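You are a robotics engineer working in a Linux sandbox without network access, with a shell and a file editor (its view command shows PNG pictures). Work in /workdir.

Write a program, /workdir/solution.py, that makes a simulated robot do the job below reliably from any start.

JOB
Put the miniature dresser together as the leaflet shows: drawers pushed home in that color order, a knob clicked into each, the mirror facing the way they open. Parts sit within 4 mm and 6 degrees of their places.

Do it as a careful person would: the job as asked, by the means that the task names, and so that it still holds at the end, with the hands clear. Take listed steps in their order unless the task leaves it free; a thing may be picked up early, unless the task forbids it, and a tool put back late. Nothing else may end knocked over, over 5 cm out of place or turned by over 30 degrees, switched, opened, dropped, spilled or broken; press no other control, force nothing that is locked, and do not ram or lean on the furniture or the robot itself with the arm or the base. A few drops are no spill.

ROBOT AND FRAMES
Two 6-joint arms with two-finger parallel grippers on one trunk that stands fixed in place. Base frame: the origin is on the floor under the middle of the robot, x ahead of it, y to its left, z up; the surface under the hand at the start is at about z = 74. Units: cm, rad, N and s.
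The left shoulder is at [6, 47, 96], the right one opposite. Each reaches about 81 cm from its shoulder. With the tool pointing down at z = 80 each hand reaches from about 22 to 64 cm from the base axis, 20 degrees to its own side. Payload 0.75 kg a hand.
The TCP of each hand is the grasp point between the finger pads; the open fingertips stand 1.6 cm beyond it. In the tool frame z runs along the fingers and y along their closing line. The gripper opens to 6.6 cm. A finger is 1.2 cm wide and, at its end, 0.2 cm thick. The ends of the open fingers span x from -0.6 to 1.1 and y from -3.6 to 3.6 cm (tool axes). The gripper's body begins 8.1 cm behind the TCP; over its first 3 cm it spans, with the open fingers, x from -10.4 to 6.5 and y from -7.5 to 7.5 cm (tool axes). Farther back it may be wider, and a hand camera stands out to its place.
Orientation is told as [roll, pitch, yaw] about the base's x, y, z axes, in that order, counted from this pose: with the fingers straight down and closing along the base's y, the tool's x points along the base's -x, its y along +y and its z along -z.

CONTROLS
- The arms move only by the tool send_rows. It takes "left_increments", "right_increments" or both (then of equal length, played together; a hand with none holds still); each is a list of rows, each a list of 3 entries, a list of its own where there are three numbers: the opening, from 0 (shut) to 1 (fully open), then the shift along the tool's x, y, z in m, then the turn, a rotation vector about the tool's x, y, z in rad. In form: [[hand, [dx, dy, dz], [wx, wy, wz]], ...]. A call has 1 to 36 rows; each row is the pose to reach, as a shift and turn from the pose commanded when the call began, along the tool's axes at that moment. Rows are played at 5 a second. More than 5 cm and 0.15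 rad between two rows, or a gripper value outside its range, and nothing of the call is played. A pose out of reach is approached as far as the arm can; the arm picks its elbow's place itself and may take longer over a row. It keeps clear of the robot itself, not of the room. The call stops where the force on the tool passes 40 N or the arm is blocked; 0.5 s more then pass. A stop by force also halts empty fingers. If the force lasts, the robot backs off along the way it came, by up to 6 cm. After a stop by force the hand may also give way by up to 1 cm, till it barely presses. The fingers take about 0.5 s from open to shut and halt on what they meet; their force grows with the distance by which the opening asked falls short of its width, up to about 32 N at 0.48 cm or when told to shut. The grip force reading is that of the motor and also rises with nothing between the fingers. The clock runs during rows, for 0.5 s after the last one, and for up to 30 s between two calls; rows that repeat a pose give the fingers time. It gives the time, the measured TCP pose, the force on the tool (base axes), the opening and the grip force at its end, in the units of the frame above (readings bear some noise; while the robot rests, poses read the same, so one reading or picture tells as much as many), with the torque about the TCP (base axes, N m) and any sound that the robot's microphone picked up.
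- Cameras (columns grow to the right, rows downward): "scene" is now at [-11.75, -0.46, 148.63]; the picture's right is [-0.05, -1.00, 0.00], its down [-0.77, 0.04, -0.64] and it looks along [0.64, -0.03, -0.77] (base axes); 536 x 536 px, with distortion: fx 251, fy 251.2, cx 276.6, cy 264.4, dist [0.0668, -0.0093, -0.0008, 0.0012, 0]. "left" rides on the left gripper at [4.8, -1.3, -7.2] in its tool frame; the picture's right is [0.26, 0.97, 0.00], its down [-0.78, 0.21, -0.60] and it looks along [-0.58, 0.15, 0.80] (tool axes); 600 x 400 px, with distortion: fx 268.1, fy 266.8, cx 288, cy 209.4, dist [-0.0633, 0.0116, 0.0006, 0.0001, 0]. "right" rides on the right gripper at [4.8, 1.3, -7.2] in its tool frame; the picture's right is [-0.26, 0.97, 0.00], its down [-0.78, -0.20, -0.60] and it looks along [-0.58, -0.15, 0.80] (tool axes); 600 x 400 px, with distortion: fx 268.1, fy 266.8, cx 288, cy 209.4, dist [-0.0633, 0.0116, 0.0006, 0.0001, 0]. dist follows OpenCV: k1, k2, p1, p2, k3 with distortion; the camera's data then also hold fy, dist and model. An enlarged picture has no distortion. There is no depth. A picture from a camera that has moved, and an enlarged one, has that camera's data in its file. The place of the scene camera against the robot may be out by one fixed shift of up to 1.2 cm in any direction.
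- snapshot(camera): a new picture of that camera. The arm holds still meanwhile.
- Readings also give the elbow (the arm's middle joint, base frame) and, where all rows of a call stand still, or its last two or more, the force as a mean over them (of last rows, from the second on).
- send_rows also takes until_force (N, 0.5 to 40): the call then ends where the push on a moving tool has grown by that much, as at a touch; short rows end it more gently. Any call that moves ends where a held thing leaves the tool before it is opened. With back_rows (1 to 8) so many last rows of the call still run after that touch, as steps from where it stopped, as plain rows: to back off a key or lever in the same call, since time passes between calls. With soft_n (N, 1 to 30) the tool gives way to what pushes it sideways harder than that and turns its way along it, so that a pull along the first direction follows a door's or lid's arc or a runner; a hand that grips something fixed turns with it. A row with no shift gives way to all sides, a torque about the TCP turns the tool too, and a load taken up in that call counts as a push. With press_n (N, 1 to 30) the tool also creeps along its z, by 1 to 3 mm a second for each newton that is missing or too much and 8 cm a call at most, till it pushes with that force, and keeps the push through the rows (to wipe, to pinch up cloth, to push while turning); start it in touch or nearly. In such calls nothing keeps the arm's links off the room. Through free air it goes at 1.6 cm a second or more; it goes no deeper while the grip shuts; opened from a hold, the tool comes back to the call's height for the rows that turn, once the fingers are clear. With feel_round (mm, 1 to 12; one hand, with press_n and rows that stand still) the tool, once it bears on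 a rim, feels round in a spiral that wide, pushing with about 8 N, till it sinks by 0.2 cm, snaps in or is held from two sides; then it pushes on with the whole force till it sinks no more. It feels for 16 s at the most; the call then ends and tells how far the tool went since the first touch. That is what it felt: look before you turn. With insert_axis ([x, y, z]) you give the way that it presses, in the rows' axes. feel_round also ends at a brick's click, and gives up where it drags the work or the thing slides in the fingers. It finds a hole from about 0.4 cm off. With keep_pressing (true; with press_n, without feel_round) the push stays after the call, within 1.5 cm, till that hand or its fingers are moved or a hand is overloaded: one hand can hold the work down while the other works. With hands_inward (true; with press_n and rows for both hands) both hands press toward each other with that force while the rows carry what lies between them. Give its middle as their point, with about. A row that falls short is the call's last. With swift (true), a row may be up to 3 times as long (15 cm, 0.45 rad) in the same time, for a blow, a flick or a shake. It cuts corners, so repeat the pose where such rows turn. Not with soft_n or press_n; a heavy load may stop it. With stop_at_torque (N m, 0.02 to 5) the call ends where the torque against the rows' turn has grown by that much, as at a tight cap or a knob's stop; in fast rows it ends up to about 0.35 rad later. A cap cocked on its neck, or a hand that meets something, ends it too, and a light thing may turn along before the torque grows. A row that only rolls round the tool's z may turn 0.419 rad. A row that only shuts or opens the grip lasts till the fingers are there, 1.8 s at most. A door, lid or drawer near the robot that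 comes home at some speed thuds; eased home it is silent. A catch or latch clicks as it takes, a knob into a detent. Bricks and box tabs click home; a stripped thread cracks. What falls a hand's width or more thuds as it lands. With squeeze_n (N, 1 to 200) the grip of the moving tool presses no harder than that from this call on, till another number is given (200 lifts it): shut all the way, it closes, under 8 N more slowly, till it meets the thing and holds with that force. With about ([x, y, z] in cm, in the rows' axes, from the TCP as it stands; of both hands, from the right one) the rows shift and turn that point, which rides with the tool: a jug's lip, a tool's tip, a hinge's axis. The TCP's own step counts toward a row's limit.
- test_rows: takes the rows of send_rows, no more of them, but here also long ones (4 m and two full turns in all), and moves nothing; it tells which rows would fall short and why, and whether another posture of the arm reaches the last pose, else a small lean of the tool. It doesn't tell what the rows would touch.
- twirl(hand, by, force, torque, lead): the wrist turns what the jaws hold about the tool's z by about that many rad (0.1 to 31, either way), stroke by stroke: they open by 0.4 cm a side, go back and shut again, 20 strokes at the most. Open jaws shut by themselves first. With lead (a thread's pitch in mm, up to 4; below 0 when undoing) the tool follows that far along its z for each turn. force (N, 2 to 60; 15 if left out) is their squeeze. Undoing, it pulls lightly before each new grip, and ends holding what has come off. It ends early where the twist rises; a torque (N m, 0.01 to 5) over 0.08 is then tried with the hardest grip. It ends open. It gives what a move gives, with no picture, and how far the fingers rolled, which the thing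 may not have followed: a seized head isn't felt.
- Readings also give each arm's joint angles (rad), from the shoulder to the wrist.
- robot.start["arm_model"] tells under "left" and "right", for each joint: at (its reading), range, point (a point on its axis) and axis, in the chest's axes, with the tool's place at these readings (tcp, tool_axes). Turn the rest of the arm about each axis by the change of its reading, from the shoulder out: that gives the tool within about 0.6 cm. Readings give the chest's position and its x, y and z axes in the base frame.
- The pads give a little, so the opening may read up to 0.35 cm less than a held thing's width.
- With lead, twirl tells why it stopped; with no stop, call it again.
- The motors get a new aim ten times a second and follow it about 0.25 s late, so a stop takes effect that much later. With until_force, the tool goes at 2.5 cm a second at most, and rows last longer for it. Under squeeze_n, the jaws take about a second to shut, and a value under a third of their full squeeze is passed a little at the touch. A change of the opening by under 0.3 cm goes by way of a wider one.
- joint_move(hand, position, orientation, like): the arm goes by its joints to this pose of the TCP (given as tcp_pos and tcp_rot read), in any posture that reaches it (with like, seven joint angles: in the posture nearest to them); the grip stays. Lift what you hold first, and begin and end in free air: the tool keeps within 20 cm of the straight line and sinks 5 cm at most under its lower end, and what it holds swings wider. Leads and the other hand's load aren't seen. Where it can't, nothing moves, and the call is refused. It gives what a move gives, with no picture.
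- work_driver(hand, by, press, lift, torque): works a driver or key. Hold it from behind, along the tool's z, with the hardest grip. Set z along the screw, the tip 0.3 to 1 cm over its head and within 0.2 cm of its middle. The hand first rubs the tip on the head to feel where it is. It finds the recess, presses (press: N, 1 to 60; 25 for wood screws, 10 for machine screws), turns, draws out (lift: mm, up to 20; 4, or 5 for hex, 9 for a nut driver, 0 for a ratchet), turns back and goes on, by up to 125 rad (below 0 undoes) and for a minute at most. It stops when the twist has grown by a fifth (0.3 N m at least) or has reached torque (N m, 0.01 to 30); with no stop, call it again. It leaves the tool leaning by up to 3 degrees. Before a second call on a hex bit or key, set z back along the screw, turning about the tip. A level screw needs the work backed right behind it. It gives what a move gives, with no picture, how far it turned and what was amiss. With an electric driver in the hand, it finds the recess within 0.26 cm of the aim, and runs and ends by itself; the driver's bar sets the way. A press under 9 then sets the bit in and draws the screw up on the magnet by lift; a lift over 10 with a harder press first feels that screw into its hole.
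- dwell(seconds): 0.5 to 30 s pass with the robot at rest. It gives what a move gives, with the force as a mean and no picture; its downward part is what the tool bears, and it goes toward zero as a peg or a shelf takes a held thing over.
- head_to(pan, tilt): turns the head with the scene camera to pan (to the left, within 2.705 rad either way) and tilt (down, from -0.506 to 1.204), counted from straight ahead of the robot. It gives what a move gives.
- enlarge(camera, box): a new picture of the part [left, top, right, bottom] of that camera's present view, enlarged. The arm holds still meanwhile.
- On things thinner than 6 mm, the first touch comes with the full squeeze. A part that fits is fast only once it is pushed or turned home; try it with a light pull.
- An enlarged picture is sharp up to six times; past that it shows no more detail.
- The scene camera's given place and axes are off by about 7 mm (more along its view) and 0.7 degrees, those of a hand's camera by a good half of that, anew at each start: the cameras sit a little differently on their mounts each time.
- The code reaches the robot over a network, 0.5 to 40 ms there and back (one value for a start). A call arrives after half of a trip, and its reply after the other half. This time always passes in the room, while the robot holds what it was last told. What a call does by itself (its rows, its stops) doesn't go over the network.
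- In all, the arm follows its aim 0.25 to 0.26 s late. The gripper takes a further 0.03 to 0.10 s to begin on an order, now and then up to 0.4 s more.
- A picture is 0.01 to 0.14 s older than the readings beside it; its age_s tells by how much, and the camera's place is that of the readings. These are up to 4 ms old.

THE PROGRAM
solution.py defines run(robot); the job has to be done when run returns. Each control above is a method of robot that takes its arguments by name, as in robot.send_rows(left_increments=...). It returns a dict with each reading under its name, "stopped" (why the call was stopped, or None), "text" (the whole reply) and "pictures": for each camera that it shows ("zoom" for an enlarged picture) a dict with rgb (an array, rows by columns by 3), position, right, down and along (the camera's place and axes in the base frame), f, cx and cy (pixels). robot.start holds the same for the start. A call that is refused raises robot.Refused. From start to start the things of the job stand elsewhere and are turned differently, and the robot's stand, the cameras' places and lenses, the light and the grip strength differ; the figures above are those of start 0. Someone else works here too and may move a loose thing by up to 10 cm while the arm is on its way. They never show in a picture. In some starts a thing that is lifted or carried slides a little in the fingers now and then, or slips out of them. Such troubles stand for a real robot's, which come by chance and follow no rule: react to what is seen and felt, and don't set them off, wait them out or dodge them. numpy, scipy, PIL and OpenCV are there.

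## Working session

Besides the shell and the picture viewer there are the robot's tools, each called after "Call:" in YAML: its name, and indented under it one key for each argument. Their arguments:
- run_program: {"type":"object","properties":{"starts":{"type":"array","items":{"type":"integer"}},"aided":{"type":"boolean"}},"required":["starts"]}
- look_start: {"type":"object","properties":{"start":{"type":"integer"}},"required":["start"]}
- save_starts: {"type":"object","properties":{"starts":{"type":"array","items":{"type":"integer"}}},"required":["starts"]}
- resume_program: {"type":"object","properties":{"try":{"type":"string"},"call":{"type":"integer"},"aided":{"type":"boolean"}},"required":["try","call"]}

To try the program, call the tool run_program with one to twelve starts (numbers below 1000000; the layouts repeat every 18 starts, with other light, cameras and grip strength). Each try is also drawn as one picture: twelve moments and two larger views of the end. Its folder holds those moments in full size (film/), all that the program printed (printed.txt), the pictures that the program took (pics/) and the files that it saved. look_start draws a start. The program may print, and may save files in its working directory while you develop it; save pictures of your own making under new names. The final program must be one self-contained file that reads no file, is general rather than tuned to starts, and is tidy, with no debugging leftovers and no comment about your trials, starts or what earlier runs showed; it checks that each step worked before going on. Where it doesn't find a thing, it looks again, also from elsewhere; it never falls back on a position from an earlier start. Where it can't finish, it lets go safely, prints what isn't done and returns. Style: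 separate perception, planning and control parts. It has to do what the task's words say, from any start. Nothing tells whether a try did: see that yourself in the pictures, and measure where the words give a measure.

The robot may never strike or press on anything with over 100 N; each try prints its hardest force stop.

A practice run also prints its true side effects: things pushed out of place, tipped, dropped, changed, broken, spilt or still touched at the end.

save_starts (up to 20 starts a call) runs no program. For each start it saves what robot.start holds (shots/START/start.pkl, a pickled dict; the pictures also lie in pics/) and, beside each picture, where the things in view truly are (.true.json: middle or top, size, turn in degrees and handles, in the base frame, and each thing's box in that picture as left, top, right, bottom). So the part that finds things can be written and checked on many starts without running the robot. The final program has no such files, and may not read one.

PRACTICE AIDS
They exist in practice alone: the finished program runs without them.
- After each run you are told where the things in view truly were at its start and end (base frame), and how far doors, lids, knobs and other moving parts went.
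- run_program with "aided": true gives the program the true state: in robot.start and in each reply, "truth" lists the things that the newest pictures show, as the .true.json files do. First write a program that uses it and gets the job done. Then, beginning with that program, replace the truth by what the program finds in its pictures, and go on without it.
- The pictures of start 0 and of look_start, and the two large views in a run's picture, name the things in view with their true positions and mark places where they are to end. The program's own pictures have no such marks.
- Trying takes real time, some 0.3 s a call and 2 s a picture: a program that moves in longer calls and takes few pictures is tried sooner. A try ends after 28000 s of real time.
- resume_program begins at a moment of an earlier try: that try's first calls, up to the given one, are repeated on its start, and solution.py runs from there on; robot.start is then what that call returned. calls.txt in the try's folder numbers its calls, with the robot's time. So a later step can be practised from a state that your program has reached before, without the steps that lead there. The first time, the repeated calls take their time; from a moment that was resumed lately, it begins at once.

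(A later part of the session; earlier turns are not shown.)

```bash
cd /workdir; cat src/h_job.py; cat dev/tail.py; cat dev/build.py
```

```text
# ======================================================================================
# The job
# ======================================================================================

class Job:
    """The steps of the leaflet. The scene tells which of them are done, so each can be begun again after a setback."""

    MOST_SETBACKS, MOST_ROUNDS = 6, 4

    def __init__(self, robot):
        self.robot, self.worker = robot, Worker(robot)
        self.scene, self.site, self.rounds = self.worker.scene, None, []

    def steps(self):
        """For each step: its name, whether it is done, and what does it."""
        scene, carcass = self.scene, self.scene.carcass
        shelved, topped = [shelf.under(carcass) for shelf in scene.shelves], scene.top.under(carcass)
        steps = [("get ready", self.site is not None, self.get_ready),
                 ("lay the carcass down", all(shelved) or self.carcass_at(Site.lying, 2.5), self.lay_down)]
        steps += [(f"fit shelf {k + 1}", done, partial(self.fit_shelf, k)) for k, done in enumerate(shelved)]
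        steps.append(("stand the carcass up", topped or self.carcass_at(Site.standing, 3.0), self.stand_up))
        steps += [(f"push shelf {k + 1} home", scene.home(shelf), partial(self.push_shelf, shelf)) for k, shelf in enumerate(scene.shelves)]
        steps.append(("fit the top", topped, self.fit_top))
        steps += [(f"fit the {drawer.name} drawer", scene.home(drawer), partial(self.fit_drawer, drawer)) for drawer in scene.drawers]
        for k in (3, 2):
            name = f"make sure of shelf {k}"
            steps.append((name, name in self.rounds, partial(self.push_shelf, scene.shelves[k - 1])))
        for drawer in reversed(scene.drawers):
            steps.append((f"fit the {drawer.name} drawer's knob", any(knob.under(drawer) for knob in scene.knobs), partial(self.fit_knob, drawer)))
        return steps + [("fit the mirror", scene.mirror.under(carcass), self.fit_mirror)]

    def carcass_at(self, place, reach):
        if self.site is None or self.scene.carcass not in self.scene.loose():
            return False
        distance, angle = gap(self.scene.carcass.world, place(self.site))
        return distance < reach and angle < 0.3

    def get_ready(self):
        worker = self.worker
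        worker.get_ready()
        if self.scene.rack not in self.scene.known:
            raise Setback("the rack of parts is not to be found")
        for arm in worker.arms:
            worker.calibrate(arm)
        worker.look_behind(lambda: not self.scene.missing())
        worker.seek([self.scene.carcass])
        self.site = Site.choose(self.scene, worker.arms)
        if self.site is None:
            raise Setback("there is no room on the bench")

    def clear_site(self):
        """Move what is in the way and can be moved now."""
        worker, scene, stuck, moves = self.worker, self.scene, [], []
        while True:
            held = [arm.held for arm in worker.arms if arm.held in scene.drawers + scene.knobs]
            blockers = held or [part for part in self.site.blockers(scene, worker.arms) if part not in stuck and moves.count(part) < 2]
            if not blockers:
                return
            try:
                worker.put_aside(blockers[0], self.site)
            except NoPlan:
                if held:
                    raise
                stuck.append(blockers[0])
            else:
                worker.survey()
                stuck, moves = [], moves + blockers[:1]

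    def move_carcass(self, goals):
        self.clear_site()
        site = self.site
        stops = [Place(site.standing(site.x + along, yaw), 2.0) for along in (9, 14, 19) for yaw in np.radians(range(-150, 181, 30))]
        self.worker.put(self.worker.fetch(self.scene.carcass, goals, stops, 2.0))

    def lay_down(self):
        self.move_carcass([Place(self.site.lying(), 2.0)])

    def stand_up(self):
        site = self.site
        self.move_carcass([Place(site.standing(site.STAND_X + x, yaw), 2.0, abs(x) + 6 * abs(yaw)) for x in (0, -1, 1) for yaw in (0, -0.17, 0.17)])

    def fit_shelf(self, index):
        self.worker.fit(self.scene.shelves[index], self.scene.carcass, SHELF_SEATS[index])

    def push_shelf(self, shelf):
        with suppress(NoPlan):
            self.worker.push_shelf(shelf)

    def fit_top(self):
        self.worker.fit(self.scene.top, self.scene.carcass, TOP_SEAT)

    def fit_drawer(self, drawer):
        if not drawer.under(self.scene.carcass):
            self.worker.start_drawer(drawer)
        self.worker.push_drawer(drawer)

    def fit_knob(self, drawer):
        worker, scene = self.worker, self.scene
        knobs = [arm.held for arm in worker.arms if arm.held] or worker.seek([knob for knob in scene.knobs if not knob.under(scene.carcass)])
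        place = Seat(drawer, KNOB_SEAT, KNOB).place()
        planners = [MovePlanner(scene, worker.arms, knob) for knob in knobs]
        knob = min(planners, key=lambda planner: min(planner.effort(place), planner.effort() + 20)).part
        worker.click_in(knob, drawer)

    def fit_mirror(self):
        self.worker.fit(self.scene.mirror, self.scene.carcass, MIRROR_SEAT)

    def attempt(self, name, step):
        """Do one step, or else count a setback."""
        worker = self.worker
        try:
            if worker.setbacks and self.site is not None:
                worker.recover()
            if self.next_step()[0] == name:
                step()
                self.rounds.append(name)
                worker.survey()
                worker.setbacks = 0
        except (Setback, self.robot.Refused) as setback:
            worker.setbacks += 1
            print(f"{name}: {setback}")

    def next_step(self):
        """The first step that is not done. One that has come undone again and again is passed over."""
        return next(((name, step) for name, done, step in self.steps() if not done and self.rounds.count(name) < self.MOST_ROUNDS), (None, None))

    def run(self):
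        for _ in range(90):
            name, step = self.next_step()
            if name is None or self.worker.setbacks > self.MOST_SETBACKS:
                break
            self.attempt(name, step)
        left = [name for name, done, _ in self.steps() if not done]
        if left:
            with suppress(Setback, self.robot.Refused):
                self.worker.recover()
            with suppress(Setback, self.robot.Refused):
                self.worker.leave_off()
        print("Not done: " + "; ".join(left) if left else "The dresser is together.")


def run(robot):
    Job(robot).run()


# ================= DEV TAIL =================
import sys, pickle, io, time, base64, traceback, zlib
np.set_printoptions(precision=2, suppress=True, linewidth=170)
_G = globals()
_print = print
def print(*a, **k):
    with open('trace.txt', 'a') as f: _print(*a, file=f)
    if not str(a[0]).startswith('  ') and not (str(a[0]).startswith('== ') and DEV.get('quiet') and not str(a[0]).startswith('== end')): _print(*a)
def _ids():
    d = {}
    for k, v in _G.items():
        if isinstance(v, Shape) or (isinstance(v, type) and v.__module__ == Shape.__module__): d[id(v)] = k
    for i, v in enumerate(DRAWERS): d[id(v)] = 'DRAWERS[%d]' % i
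    for i, v in FINGERS.items(): d[id(v)] = 'FINGERS[%d]' % i
    return d
def dumps(obj, pictures=False):
    ids = _ids()
    class P(pickle.Pickler):
        def persistent_id(self, o):
            if isinstance(o, Proxy): return '_ROBOT'
            if not pictures and isinstance(o, np.ndarray) and o.ndim == 3 and o.dtype == np.uint8 and o.shape[0] > 100: return 'np.zeros(%s,np.uint8)' % (o.shape,)
            if isinstance(o, View): return 'None'
            return ids.get(id(o))
    f = io.BytesIO(); P(f).dump(obj); return zlib.compress(f.getvalue(), 1)
def loads(b):
    class U(pickle.Unpickler):
        def persistent_load(self, k): return eval(k, _G)
    return U(io.BytesIO(zlib.decompress(b))).load()
_ROBOT = None

class Proxy:
    def __init__(s, robot, n=0):
        s.robot, s.n, s.start, s.Refused, s.t, s.truth, s.pics, s.log = robot, n, robot.start, robot.Refused, 0, None, 0, []
    def __getattr__(s, name):
        def call(**k):
            r = getattr(s.robot, name)(**k); s.n += 1; s.t = r.get('t', s.t); s.last = r
            if r.get('truth'): s.truth = r['truth']
            s.log.append((s.n, name, k, {a: b for a, b in r.items() if a not in ('pictures', 'arm_model')}))
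            if any('out of reach' in a for a in r): print('   #%d REACH' % s.n, [b for a, b in r.items() if 'out of reach' in a])
            if r.get('stopped'): print('   #%d STOP %s' % (s.n, r['stopped']))
            for l in r.get('text', '').split('\n'):
                if l and name not in ('enlarge', 'snapshot') and not l.startswith(('t:', 'left', 'right', 'chest', 'head', 'stopped', 'truth', 'stops so far')): print('   #%d TEXT' % s.n, l[:200])
            return r
        return call
def draw(view, bodies, scenery, sc=1, gain=1.3):
    im = cv2.resize(np.clip(view.image[..., ::-1] * gain, 0, 255).astype(np.uint8), None, fx=sc, fy=sc, interpolation=cv2.INTER_CUBIC)
    for b in bodies:
        o = Outline(view, b, scenery)
        if not len(o.edge): continue
        o.measure(4); q = (np.minimum(o.strength / .5, 1) * np.exp(-.5 * (o.found / 1.2) ** 2)).max(1)
        for p, n, l, g in zip(o.pixels, o.across, o.length, q):
            t = n[::-1] * (1, -1) * l * .3; f = lambda v: tuple(int(x) for x in ((v + .5) * sc - .5) * 16)
            cv2.line(im, f(p - t), f(p + t), (0, 255, 0) if g > .45 else (255, 0, 255), 1, cv2.LINE_AA, 4)
    return im
def where(b):
    w = b.world
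    return '%s %s z%s x%s' % (b.name, b.middle.round(1), w[:3, 2].round(2), w[:3, 0].round(2))
def wrap_method(cls, name, before=None, after=None):
    f = getattr(cls, name)
    def g(self, *a, **k):
        c = before(self, *a, **k) if before else None
        r = f(self, *a, **k)
        if after: after(self, r, c, *a, **k)
        return r
    setattr(cls, name, g)
_RAW = []
def _view_after(self, r, c, picture, *a, **k): _RAW.append(picture)
wrap_method(View, '__init__', None, _view_after)
def _look_before(self, arm, freedoms=(), *a, **k):
    _RAW.clear(); return dumps((_JOB, arm, freedoms, a, k)), arm.tool.copy(), time.time(), [f.node.world for f in freedoms]
def _look_after(self, fit, c, arm, freedoms=(), *a, **k):
    n = _ROBOT.n; d = difference(arm.tool, c[1])
    s = '   #%d look %s %s hand %.2f %.1f' % (n, arm.side[0], 'FAIL' if fit is None else ' '.join('%.2f/%d' % fit.match(view=v) for v in fit.views), norm(d[:3]), np.degrees(norm(d[3:])))
    for f, w in zip(freedoms, c[3]):
        g = gap(f.node.local, f.prior); s += ' | %s q%.2f %.2f %.1f' % (f.node.name, (quality(fit, *self.scene.family(f.node)) or -1) if fit and f.node.shape else 0, g[0], np.degrees(g[1]))
    print(s, ' %.1fs' % (time.time() - c[2]), 'WIDE' * bool(fit and freedoms and fit.freedoms[1].root[0, 0] > 1.1 * freedoms[0].root[0, 0]))
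    raw = list(_RAW)
    open('l%04d.pk' % n, 'wb').write(pickle.dumps((c[0], [dict(p, rgb=cv2.imencode('.jpg', np.asarray(p['rgb']), [1, 97])[1]) for p in raw], _ROBOT.truth)))
    views = fit.views if fit else [View(p, cam) for p, cam in zip(raw, (arm.camera, self.camera))]
    ims = [draw(v, self.scene.anchors(), self.scenery()) for v in views]
    cv2.imwrite('l%04d.jpg' % n, np.hstack([cv2.resize(i, (i.shape[1] * 400 // i.shape[0], 400), interpolation=cv2.INTER_AREA) for i in ims]))
wrap_method(Eyes, 'look', _look_before, _look_after)
_PANO = []
wrap_method(Eyes, 'panorama', None, lambda self, r, c: _PANO.append(r))
def _survey_before(self): _RAW.clear(); return dumps(_JOB), {b: b.world for b in self.scene.known}, time.time()
def _survey_after(self, r, c):
    n, S = _ROBOT.n, self.scene; v = _PANO.pop()
    open('s%04d.pk' % n, 'wb').write(pickle.dumps((c[0], [dict(p, rgb=cv2.imencode('.jpg', np.asarray(p['rgb']), [1, 97])[1]) for p in _RAW], _ROBOT.truth)))
    cv2.imwrite('s%04d.jpg' % n, draw(v, S.anchors(), self.scenery()))
    print('   #%d survey missing %s moved %s %.1fs' % (n, [p.name for p in S.parts if p not in S.known],
          [(p.name, round(norm(p.world[:3, 3] - c[1][p][:3, 3]), 1)) for p in S.loose() if p in c[1] and norm(p.world[:3, 3] - c[1][p][:3, 3]) > .4], time.time() - c[2]))
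wrap_method(Eyes, 'survey', _survey_before, _survey_after)
def _plan_after(self, m, c, part, *a, **k):
    t = m.start @ m.grip.tool; e = m.end @ m.grip.tool
    print('   plan %s %s last=%s from %s along %s to %s along %s cam %s %.1fs' % (part.name, m.arm.side, m.last, t[:3, 3].round(0), t[:3, 2], e[:3, 3].round(0), e[:3, 2], e[:3, 0], time.time() - c))
wrap_method(Worker, 'plan', lambda *a, **k: time.time(), _plan_after)
wrap_method(Eyes, 'find_fingers', None, lambda self, r, c, arm: print('   #%d mount %s %s' % (_ROBOT.n, r, difference(arm.camera.local, arm.mount)[:3])))
def _front_after(self, r, c, view, robot):
    print('   #%d front %s' % (_ROBOT.n, ['%s %.2f' % (p.name, b[1, 3] - p.local[1, 3]) for p, b in self.bays.items() if p.under(self.carcass) and not self.home(p)]))
    cv2.imwrite('f%04d.jpg' % _ROBOT.n, draw(view, self.family(self.carcass), self.known + robot))
wrap_method(Scene, 'check_front', None, _front_after)
wrap_method(Arm, 'set_fingers', None, lambda self, r, c, *a, **k: print('   #%d fingers %s -> %.2f' % (_ROBOT.n, a, self.width)))
def _off(seat, part): return seat.offset(part) * [1, 1, 1, 57, 57, 57]
def _true(name): return [(t['centre'], t['yaw'], t['tilt']) for t in _ROBOT.truth or () if name in t['name']]
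wrap_method(Worker, 'sight_seat', None, lambda self, r, c, arm, seat, *a, **k: print('        seen', _off(seat, arm.held)))
for _m in ('guide',):
    wrap_method(Worker, _m, None, lambda self, r, c, arm, seat, *a, _m=_m, **k: print('   #%d %s' % (_ROBOT.n, _m), _off(seat, arm.held), arm.reply[arm.side + '_ft_force'], 'w%.2f' % arm.width))
def _confirm_after(self, r, c, part):
    print('   #%d confirm %.2f -> %.2f %s' % (_ROBOT.n, sys._getframe(2).f_locals['score'], r, where(part)))
    cv2.imwrite('k%04d.jpg' % _ROBOT.n, draw(View(_RAW[-1], self.view.camera), [part], self.scenery + [part]))
wrap_method(Search, 'confirm', None, _confirm_after)
wrap_method(Scene, 'remember', None, lambda self, r, c, part: print('   #%d found %s' % (_ROBOT.n, where(part))))
_SERVO = []
wrap_method(Arm, 'play', lambda self, aims, **k: (self.q.copy(), self.aim.copy()), lambda self, r, c, aims, **k: _SERVO.append((_ROBOT.n, self.side, c[0], c[1], np.array(aims), self.q.copy(), self.servos.load, r, self.reply[self.side + '_ft_force'])))
_FAILS = []
def checkpoint(job, index):
    open('c%02d.pk' % index, 'wb').write(pickle.dumps((_ROBOT.n, dumps(job))))
    pickle.dump((_SERVO, _ROBOT.log), open('log.pkl', 'wb'))
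def run(robot):
    global _ROBOT, _JOB
    if DEV.get('state'):
        n, blob = pickle.loads(base64.b64decode(DEV['state'])); _ROBOT = Proxy(robot, n); _JOB = loads(blob)
    else:
        _ROBOT = Proxy(robot); _JOB = Job(_ROBOT)
    t0 = time.time()
    try:
        if 'experiment' in _G: return experiment(_JOB)
        attempt = Job.attempt
        def logged(job, name, step):
            i = [n for n, _, _ in job.steps()].index(name)
            if i >= DEV.get('stop', 99) or time.time() - t0 > DEV.get('limit', 4200): raise KeyboardInterrupt
            if not job.worker.setbacks: checkpoint(job, i)
            else: checkpoint(job, 50 + len(_FAILS)); _FAILS.append(i)
            print('== %d %s  #%d t=%.0f real=%.0f%s' % (i, name, _ROBOT.n, _ROBOT.t, time.time() - t0, ' c%d' % (49 + len(_FAILS)) if job.worker.setbacks else ''))
            attempt(job, name, step)
        Job.attempt = logged
        _JOB.run()
    except KeyboardInterrupt:
        pass
    except Exception:
        print(traceback.format_exc(limit=-4)[-900:])
    finally:
        checkpoint(_JOB, 99); print('== end #%d t=%.0f real=%.0f' % (_ROBOT.n, _ROBOT.t, time.time() - t0))
# usage: build.py final | build.py [stop=N] [from=RUN:STEP] [exp=file]
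import sys,glob,base64,pickle
src=''.join(open(f).read() for f in sorted(glob.glob('/workdir/src/*.py')))
if sys.argv[1:]!=['final']:
    o=dict(a.split('=') for a in sys.argv[1:]); DEV={'quiet':1}
    if 'stop' in o: DEV['stop']=int(o['stop'])
    if 'from' in o:
        r,k=o['from'].split(':'); d=glob.glob('/workdir/runs/'+r+'*')[0]; b=open(f'{d}/c{int(k):02d}.pk','rb').read()
        DEV.update(state=base64.b64encode(b).decode(),first=int(o.get('first',k))); print('resume',d.split('/')[-1],'call',pickle.loads(b)[0])
    src+=open('/workdir/dev/tail.py').read()+'DEV = %r\n'%DEV
    if 'exp' in o: src+=open(o['exp']).read()
compile(src,'solution.py','exec'); open('/workdir/solution.py','w').write(src)
```

```bash
cd /workdir; cat src/g_skills.py
```

```text
# ======================================================================================
# Control: taking, carrying and fitting parts
# ======================================================================================

class Worker:
    """The skills that the job is made of. Each one checks its result and raises a Setback if that is wrong."""

    PARK = (26.0, 41.0, 110.0)

    def __init__(self, robot):
        self.scene = Scene()
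        self.arms = [Arm(robot, side) for side in ("left", "right")]
        self.eyes = Eyes(robot, self.scene, self.arms)
        self.setbacks = 0

    def other(self, arm):
        return self.arms[arm is self.arms[0]]

    def space(self, arm, width=None, part=None, tool=None, ignore=()):
        """The room for an arm that holds what it holds now, or else this part with the tool at this pose."""
        part = part or arm.held
        carried = self.scene.family(part) if part else []
        load = apply(inverse(arm.tool if tool is None else tool), skin(carried)) if carried else None
        bodies = [body for body in self.scene.solids() if body not in carried and body not in ignore]
        return Space(arm.model, bodies, max(arm.width, arm.opening) if width is None else width, self.other(arm).balls(), load)

    def travel(self, arm, posture):
        path = self.space(arm).route(arm.q, posture, (2.5, 1.3, 0.6, 0.0))
        if path is None:
            raise Setback(f"no free way for the {arm.side} arm")
        arm.refuge = None
        arm.follow(path[1:])

    def go(self, arm, tool):
        posture, reached = arm.model.solve(tool)
        if not reached:
            raise Setback(f"a pose is out of the {arm.side} arm's reach")
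        self.travel(arm, posture)

    def park(self, arm):
        posture = arm.motors.solve(pose(TOOL_DOWN, np.multiply(self.PARK, (1, -arm.motors.sign, 1))))[0]
        if np.abs(posture - arm.q).max() > 0.08:
            self.travel(arm, posture)

    def survey(self):
        for arm in self.arms:
            self.park(arm)
        self.eyes.survey()

    def get_ready(self):
        self.eyes.face_bench()
        for arm in self.arms:
            arm.synchronise()
        self.survey()

    def calibrate(self, arm):
        """Look at the things on this arm's side from some postures, each time the least certain one."""
        middles = np.array([body.middle for body in self.scene.anchors() if body.shape.radius > 3])
        target = middles[np.argsort(middles[:, 1] * arm.model.sign)[:5]].mean(0)
        ready, seen, tried = False, 0, []
        for _ in range(10):
            ready = ready or self.eyes.find_fingers(arm)
            seen += ready and self.eyes.look(arm) is not None
            if seen >= 4:
                return self.park(arm)
            tried.append(arm.q)
            postures = viewpoints(self.space(arm), arm.mount, target, (24, 30))[:120]
            worth = [math.sqrt(np.trace(arm.model.covariance(q)[3:, 3:])) * min(1, np.abs(q - tried).max(1).min())
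                     / (4 + norm(q - arm.q)) for q in postures]
            self.travel(arm, postures[np.argmax(worth)])
        raise Setback(f"the {arm.side} hand's camera does not make out the parts")

    def look_around(self, spots, enough, views):
        """Search these spots of the bench with the hands' cameras, the largest patch first, till `enough` holds."""
        for _ in range(views):
            if enough() or len(spots) < 3:
                return
            near = np.linalg.norm(spots[:, None] - spots, axis=2) < 9
            patch = near[near.sum(1).argmax()]
            options = [(arm, posture, spots_shown(self.scene, arm.model.tool(posture) @ arm.mount, spots)) for arm in self.arms if not arm.held
                       for posture in viewpoints(self.space(arm), arm.mount, spots[patch].mean(0), (22, 30))[:40]]
            if options:
                arm, posture, shown = max(options, key=lambda option: option[2].sum())
                with suppress(Setback):
                    self.park(self.other(arm))
                    self.travel(arm, posture)
                    self.eyes.search_by_hand(arm)
                patch = shown if shown.sum() > 2 else patch
            spots = spots[~patch]

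    def look_behind(self, enough):
        """Search where the scene camera cannot see."""
        spots = self.scene.open_spots()
        self.look_around(spots[~self.scene.in_sight(self.eyes.camera.world[:3, 3], spots)], enough, 6)

    def seek(self, parts):
        """Make sure that the place of one of these parts is known, and give those of which it is."""
        def found():
            return [part for part in parts if part in self.scene.known]

        if not found():
            self.survey()
            self.look_behind(found)
            self.look_around(self.scene.open_spots(), found, 8)
        if not found():
            raise Setback(f"the {parts[0].name} is not to be found")
        return found()

    def recover(self):
        """After a setback: come clear of the work, keep hold of a light part, and look at everything anew."""
        for arm in self.arms:
            with suppress(Setback):
                if arm.held:
                    self.check_hold(arm)
            if arm.held is self.scene.carcass:
                arm.refuge = shift(z=TABLE - apply(arm.held.world, CARCASS.hull)[:, 2].min()) @ arm.tool
                arm.withdraw()
                self.let_go(arm)
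            elif arm.grip and not arm.held:
                self.open_up(arm)
            arm.withdraw()
            arm.synchronise()
        self.survey()

    def leave_off(self):
        """Put back what the hands hold, and bring them clear."""
        for arm in self.arms:
            if part := arm.held:
                self.put(self.plan(part, self.stops(part)))
            self.park(arm)

    # ---- taking and setting down

    def stops(self, part, site=None):
        """Where a part can be put down for a while."""
        places = free_seats(self.scene, part) if part.shape in (KNOB, SHELF, MIRROR) else []
        return places if part.shape in (SHELF, MIRROR) else places + free_places(self.scene, part, self.setbacks, site)

    def plan(self, part, goals, stops=(), lift=3.0):
        """The best move for which the arm has room on the way."""
        holding = [arm for arm in self.arms if arm.held is part]
        if holding:
            planner = MovePlanner(self.scene, holding, part, [Grip(inverse(part.local), holding[0].width, holding[0].grip.opening, 0)])
            moves = itertools.chain(planner.onward(goals, True), planner.onward(stops, False))
        else:
            moves = MovePlanner(self.scene, self.arms, part).moves(goals, stops, lift, self.setbacks)
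        for move in itertools.islice(moves, 40):
            arm, tool = move.arm, move.start @ move.grip.tool
            space = self.space(arm, move.grip.width, part, tool, [self.scene.bench] * (part is self.scene.carcass))
            if part is self.scene.carcass:
                way = swing(space, part.shape.hull, move.grip, move.start, move.end)
            else:
                ends = arm.model.solve(np.array([shift(z=lift) @ tool, move.place.lift @ move.end @ move.grip.tool]))[0]
                way = space.route(*ends)
            if way is not None:
                return move
        raise NoPlan(f"no way to move the {part.name}")

    def sight(self, arm, part, shifts=0.5, yaw=4, close=None):
        """Measure a resting part's place with the hand's camera. A knob that this does not bear out is sought anew."""
        if self.eyes.look(arm, [sliding(part, shifts, yaw)], close) is None:
            if part.shape is KNOB:
                self.scene.forget(part)
            raise Setback(f"the {part.name} is not where it was thought to be")

    def in_hand(self, arm, scale=1.0):
        """The freedom of a part between the pads, where it may also have slid or swung."""
        down = -arm.tool[2, :3] * (1, 0, 1)
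        jumps = [(*slide, 0, 0, 0) for slide in (0.7 * down, 1.4 * down, 0.7 * Z, -0.7 * Z)] + [(0, 0, 0, 0, swing, 0) for swing in (12, -12, 24, -24, 36, -36)]
        return Freedom(arm.held, np.array([0.25, 0.05, 0.25]) * scale, np.array([1.5, 4, 1.5]) * scale, arm.tool, apply(arm.tool, PINCH), jumps=jumps)

    def pinch(self, arm, part, grip, base):
        """Close the fingers on a part, which is or rides on a base that rests on the bench."""
        arm.opening = grip.opening
        self.go(arm, part.world @ grip.tool @ shift(z=-BACK_OFF))
        self.sight(arm, base)
        if gap(arm.tool, part.world @ grip.tool @ shift(z=-BACK_OFF))[0] > 0.4:
            arm.straight(part.world @ grip.tool @ shift(z=0.7 - BACK_OFF))
            self.sight(arm, base, 0.2, 2)
        arm.refuge, tool = arm.tool, part.world @ grip.tool
        arm.failed_grips.append(tool)
        arm.straight(tool, 1.2)
        if gap(arm.tool, tool)[0] > 1.0:
            raise Setback(f"the hand is held up on its way to the {part.name}")
        arm.set_fingers(0)
        arm.grip, arm.pinched = grip, arm.width
        if not max(grip.width - 0.4, grip.width / 3) < arm.width < 1.1 * grip.width + 0.3:
            raise Setback(f"the fingers missed the {part.name}")
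        arm.failed_grips.pop()

    def take(self, part, move):
        arm, grip = move.arm, move.grip
        part.put(move.start)
        self.park(self.other(arm))
        self.pinch(arm, part, grip, part)
        error = difference(inverse(arm.tool) @ part.world @ grip.tool, np.eye(4)) * (1, 0, 1, 0, 1, 0)
        arm.held, arm.refuge = part, shift(z=3) @ arm.tool
        part.parent, part.local = arm.hand, moved(np.eye(4), error) @ inverse(grip.tool)

    def check_hold(self, arm):
        if arm.width < max(arm.pinched - 1.0, 0.4 * arm.pinched):
            part, arm.held, arm.servos.load = arm.held, None, 0.0
            self.scene.forget(part)
            raise Setback(f"the {part.name} slipped out of the fingers")

    def carry(self, arm, move, lift=3.0):
        """Lift the held part and bring it over its place."""
        arm.straight(shift(z=lift) @ arm.tool, 1.2)
        self.check_hold(arm)
        self.go(arm, move.place.lift @ move.end @ inverse(arm.held.local))
        arm.refuge = arm.tool
        self.check_hold(arm)

    def open_up(self, arm):
        arm.set_fingers(arm.grip.opening)
        arm.grip, arm.refuge = None, arm.tool @ shift(z=-BACK_OFF)
        arm.withdraw(1.5)

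    def let_go(self, arm, parent=None):
        part, arm.held, arm.servos.load = arm.held, None, 0.0
        part.attach(parent)
        self.open_up(arm)
        return part

    def lower(self, arm, world, press=0.15):
        """Bring the held part straight to a pose, and the aim a little farther down."""
        arm.straight(shift(z=-press) @ world @ inverse(arm.held.local), 0.8, free=False)

    def set_down(self, arm, move):
        self.eyes.look(arm, [self.in_hand(arm)], None if arm.held.shape is KNOB else apply(arm.held.world, arm.held.shape.hull))
        self.lower(arm, move.end)
        part = self.let_go(arm)
        part.put(settled(part.shape, move.end))
        with suppress(Setback):
            self.sight(arm, part)

    def swing_carcass(self, arm, move):
        carcass = arm.held
        arm.servos.load = 0.35 + 0.04 * (len(self.scene.family(carcass)) - 1)
        arm.model.loosen(2)
        space = self.space(arm, ignore=[self.scene.bench])
        poses = swing(space, carcass.shape.hull, move.grip, carcass.world, move.end)
        if poses is None:
            raise Setback("no room to turn the carcass")
        arm.through(poses @ inverse(carcass.local))
        self.check_hold(arm)
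        for scale in (1.5, 0.4):
            self.eyes.look(arm, [self.in_hand(arm, scale)], close=apply(carcass.world, carcass.shape.hull))
            swung = turn_vector(carcass.local @ move.grip.tool)[1]
            if abs(swung) > 0.12:
                self.rock_down(arm, move.end, swung)
                break
            arm.straight(shift(z=1.0) @ move.end @ inverse(carcass.local), 0.8, free=False)
        self.lower(arm, move.end, 0.3)
        self.let_go(arm).put(move.end)
        self.sight(arm, carcass, 0.7, 4, apply(carcass.world, carcass.shape.hull))

    def rock_down(self, arm, end, swung):
        """Set down a part that has swung in the pinch: first its lowest corner, then roll it over that so that it swings back."""
        part = arm.held
        part.local = shift(*PINCH) @ spin(Y, -swung) @ shift(*-PINCH) @ part.local
        tool, corners = end @ inverse(part.local), apply(end, part.shape.hull)
        turns = [turn(tool[:3, 1] * angle) for angle in np.linspace(swung, 0, math.ceil(abs(swung) / 0.04) + 1)]
        lever = apply(tool, PINCH) - corners[(corners @ turns[0][2]).argmin()]
        tools = [shift(*(rotation @ lever - lever - 0.15 * Z)) @ tool for rotation in turns]
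        arm.through(line(arm.tool, shift(z=0.8) @ tools[0], 0.8) + tools, free=False)

    def fetch(self, part, goals, stops=(), lift=3.0):
        """Take the part in a grip that suits one of the goals, after changes of grip at the stops if need be."""
        for _ in range(4):
            self.seek([part])
            move = self.plan(part, goals, stops, lift)
            if move.arm.held is not part:
                self.take(part, move)
            if move.last:
                return move
            self.put(move)
            self.survey()
        raise Setback(f"too many changes of grip on the {part.name}")

    def put(self, move):
        arm, base = move.arm, move.place.base
        if arm.held is self.scene.carcass:
            return self.swing_carcass(arm, move)
        self.carry(arm, move)
        if base is None:
            return self.set_down(arm, move)
        seat = Seat(base, inverse(base.world) @ move.place.world, arm.held.shape, move.twin)
        self.enter(arm, seat)
        self.press_home(arm, seat, press=0.1)
        self.let_go(arm).put(seat.pose(0))

    # ---- fitting parts together

    def sight_seat(self, arm, seat, scale=1.0):
        """Measure the held part against its seat."""
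        part = arm.held
        around = np.vstack([apply(world, part.shape.hull) for world in (part.world, seat.pose(0))])
        wide = np.vstack([around, apply(seat.base.world, seat.base.shape.hull)]) if part.shape.radius < 6 else around
        freedoms = [self.in_hand(arm, scale), sliding(seat.base, 0.3 * scale, 2 * scale, 0.04, 0.6)]
        if seat.frame.parent is not seat.base:
            freedoms.append(Freedom(seat.frame.parent, (0.08, 0.08, 0.04), 0.3, seat.base.world))
        if self.eyes.look(arm, freedoms, wide, around if part.shape is KNOB else None) is None:
            raise Setback(f"the {part.name} and its seat are not where they were thought to be")
        return seat.offset(part)

    def guide(self, arm, seat, way):
        """Lead the held part through poses, or offsets from its seat, in touch with other things."""
        poses = np.array([seat.pose(*step) if isinstance(step, tuple) else step for step in way])
        return arm.through(shift(*seat.allowance) @ poses @ inverse(arm.held.local), free=False)

    def align(self, arm, seat, offsets):
        """Bring the held part near to a pose before its seat, and measure it there."""
        part = arm.held
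        for k in range(3):
            self.sight_seat(arm, seat, 0.3 if k else 1.0)
            aim = seat.pose(*offsets)
            if gap(aim @ seat.tip, part.world @ seat.tip)[0] < 0.45:
                return
            self.guide(arm, seat, line(part.world, aim, 0.5, 0.03))

    def steer(self, arm, seat, offsets):
        """Run the held part up to a pose before its seat. If the readings show a miss, back off and allow for it."""
        part, aim = arm.held, seat.pose(*offsets)
        for k in range(4):
            if k:
                self.guide(arm, seat, [seat.pose(offsets[0] + height, *offsets[1:]) for height in (0.3, 0.7)])
            self.guide(arm, seat, line(part.world, aim, 0.25, 0.02))
            miss = ((part.world - aim) @ seat.tip)[:3, 3]
            miss -= seat.out * (seat.out @ miss)
            if norm(miss) < 0.08 or k == 3:
                return
            seat.allowance -= 0.8 * miss * min(1, 0.25 / norm(miss))

    def room_for_hand(self, arm, seat, heights):
        """How far the open hand would be from other things with the held part at these heights over its seat."""
        postures = arm.model.solve(np.array([seat.pose(height) for height in heights]) @ inverse(arm.held.local))[0]
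        rooms = Space(arm.model, self.scene.family(seat.base), arm.grip.opening).clearance(postures)
        return np.where(np.isfinite(strain(arm.model, postures, 0.1)), rooms, -np.inf)

    def advance(self, arm, seat, way, point):
        """Lead the held part along a way, and see whether this point along its width is then inside."""
        self.guide(arm, seat, way)
        seat.allowance *= 0
        with suppress(Setback):
            offset = self.sight_seat(arm, seat, 0.5)
            return offset[2] - point * offset[4] < seat.inside

    def enter(self, arm, seat):
        """Get the held part's tip into the mouth of its seat."""
        part = arm.held
        for attempt in range(len(seat.AIMS)):
            far, near, stages = seat.way_in(attempt)
            self.align(arm, seat, far)
            last, needed = (seat.release + 0.45, 0.1) if seat.release else (0, -0.3)
            if self.room_for_hand(arm, seat, [far[0], last]).min() < needed:
                raise Setback(f"the {part.name} has shifted in the fingers")
            self.steer(arm, seat, near)
            if all(self.advance(arm, seat, *stage) for stage in stages):
                return
            self.guide(arm, seat, line(part.world, shift(*(2.0 * seat.out)) @ part.world, 0.5))
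        raise Setback(f"the {part.name} does not go in")

    def press_home(self, arm, seat, height=0.0, press=0.5):
        """Slide the held part down to a height over its seat, and put the aim a little lower."""
        now = seat.offset(arm.held)[2]
        self.guide(arm, seat, [(h,) for h in np.r_[np.arange(now - 0.5, height + 0.5, -0.7), np.arange(min(now, height + 0.5), height - press, -0.2), height - press]])
        if press:
            self.guide(arm, seat, [(height,)])

    def bring(self, part, base, local):
        """Take a part and bring it before its seat on the base."""
        move = self.fetch(part, [Seat(base, local, part.shape).place()], self.stops(part))
        self.carry(move.arm, move)
        return move.arm, Seat(base, local, part.shape, move.twin)

    def put_aside(self, part, site):
        """Bring a drawer or a knob off the site. If few grips can take it, more places have to be tried."""
        if part.parent is None and np.isinf(MovePlanner(self.scene, self.arms, part).effort()):
            raise NoPlan(f"no way to take the {part.name}")
        try:
            move = self.fetch(part, self.stops(part, site), self.stops(part))
        except NoPlan:
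            move = self.fetch(part, free_places(self.scene, part, self.setbacks, site, 250))
        self.put(move)

    def fit(self, part, base, local):
        """Take a part, put it into its seat on the base and let go."""
        arm, seat = self.bring(part, base, local)
        self.enter(arm, seat)
        self.press_home(arm, seat)
        if self.sight_seat(arm, seat, 0.5)[2] > HOME:
            raise Setback(f"the {part.name} does not go home")
        self.let_go(arm, base).local = local

    def start_drawer(self, drawer):
        """Put a drawer into its bay as far as the fingers allow, and let go."""
        local = self.scene.bays[drawer]
        arm, seat = self.bring(drawer, self.scene.carcass, local)
        self.enter(arm, seat)
        heights = np.arange(seat.release + 0.3, 2.9, -0.1)
        room = self.room_for_hand(arm, seat, heights)
        self.press_home(arm, seat, heights[max(0, np.minimum.accumulate(room > 0.2).sum() - 1)], 0.0)
        height = self.sight_seat(arm, seat, 0.5)[2]
        if height > seat.release + 0.5:
            raise Setback(f"the {drawer.name} drawer sticks")
        droop = np.interp(height, (3.6, 4.0, 5.6), (0, 0.13, 0.19))
        self.let_go(arm, seat.base).local = local @ shift(z=-2) @ spin(X, droop) @ shift(0, -height, 2)

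    def sight_drawer(self, arm, drawer, seat, spread):
        """How far a drawer stands out of its bay."""
        carcass = seat.base
        loose = Freedom(drawer, (0.1, spread, 0.12), (0.3 + 3 * spread, 0.3, 0.5 + spread), carcass.world)
        if self.eyes.look(arm, [loose, sliding(carcass, 0.3, 2)], apply(carcass.world, CARCASS.hull)) is None:
            raise Setback(f"the {drawer.name} drawer is not where it was thought to be")
        return seat.offset(drawer)[2]

    def face_front(self, part):
        """Bring the shut fingers of one hand before a shelf or a drawer that stands out."""
        seat = Seat(self.scene.carcass, self.scene.bays[part], part.shape)
        height = seat.offset(part)[2] + 2.5
        planner = MovePlanner(self.scene, self.arms, part, pokes_of(part.shape))
        planner.others = [body for body in planner.others if body not in self.scene.bays or not body.under(seat.base)]
        pokes = planner.touches(Place(seat.pose(0), height, 0, seat.out))
        if not pokes:
            raise NoPlan(f"no way to push the {part.name}")
        arm, poke = pokes[self.setbacks % len(pokes)]
        self.park(self.other(arm))
        arm.opening = 0.0
        self.go(arm, seat.pose(height) @ poke.tool)
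        arm.refuge = arm.tool
        return arm, poke, seat

    def shove(self, arm, poke, seat, height, wiggle):
        """Push a part in from this height, with a wiggle at the end so that its front does not catch.

        The dresser leans a little under the push. It is let back slowly, so that nothing in it slides out.
        """
        way = [seat.pose(h, 0, -0.12 * max(h - 2.5, 0)) for h in np.arange(height + 1.0, 1.3, -0.5)]
        way += [seat.pose(h, wiggle * (1, 1, -1, -1)[k % 4]) for k, h in enumerate(np.arange(1.3, -0.45, -0.1))]
        way += [seat.pose(h) for h in np.r_[-0.45, np.arange(-0.45, 1.3, 0.1), 1.6, 2.2, 3.0]]
        arm.straight(way[0] @ poke.tool)
        arm.through(np.array(way) @ poke.tool, free=False)

    def push_shelf(self, shelf):
        """Push a shelf back that has slid out. The next survey shows whether that is enough."""
        arm, poke, seat = self.face_front(shelf)
        self.sight(arm, seat.base, 0.3, 2, apply(seat.base.world, CARCASS.hull))
        self.shove(arm, poke, seat, seat.offset(shelf)[2], 0.0)
        shelf.local = seat.frame.local

    def push_drawer(self, drawer):
        arm, poke, seat = self.face_front(drawer)
        height = self.sight_drawer(arm, drawer, seat, 0.5)
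        for wiggle in (0.1, 0.25, 0.35):
            self.shove(arm, poke, seat, height, wiggle)
            drawer.local = seat.frame.local @ shift(y=-0.3)
            height = self.sight_drawer(arm, drawer, seat, 0.4)
            if height < HOME:
                drawer.local = seat.frame.local
                return
        raise Setback(f"the {drawer.name} drawer does not go home")

    def steady(self, arm):
        """Hold the dresser by its top and press it onto the bench."""
        top, room = self.scene.top, self.space(arm, 4.2)
        for _, grip in MovePlanner(self.scene, [arm], top).touches(Place(top.world, 3.0)):
            if Space(arm.model, [], 4.2, room.other).clearance(arm.model.solve((top.world @ grip.tool)[None])[0])[0] > 2:
                self.pinch(arm, top, grip, self.scene.carcass)
                return arm.straight(shift(z=-0.5) @ arm.tool, 0.3, free=False)
        raise Setback("no room to hold the dresser")

    def click_in(self, knob, drawer):
        """Press a knob into a drawer till it snaps, while the other hand holds the dresser."""
        arm, seat = self.bring(knob, drawer, KNOB_SEAT)
        helper, snaps = self.other(arm), arm.snaps
        self.steady(helper)
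        self.enter(arm, seat)
        for height in np.arange(-0.3, -2.0, -0.3):
            if arm.snaps > snaps or self.guide(arm, seat, [(height + 0.15,), (height,)]):
                break
        arm.follow([arm.q], free=False)
        if arm.snaps == snaps:
            raise Setback(f"the knob does not click into the {drawer.name} drawer")
        self.let_go(arm, drawer).local = seat.frame.local
        self.open_up(helper)
```

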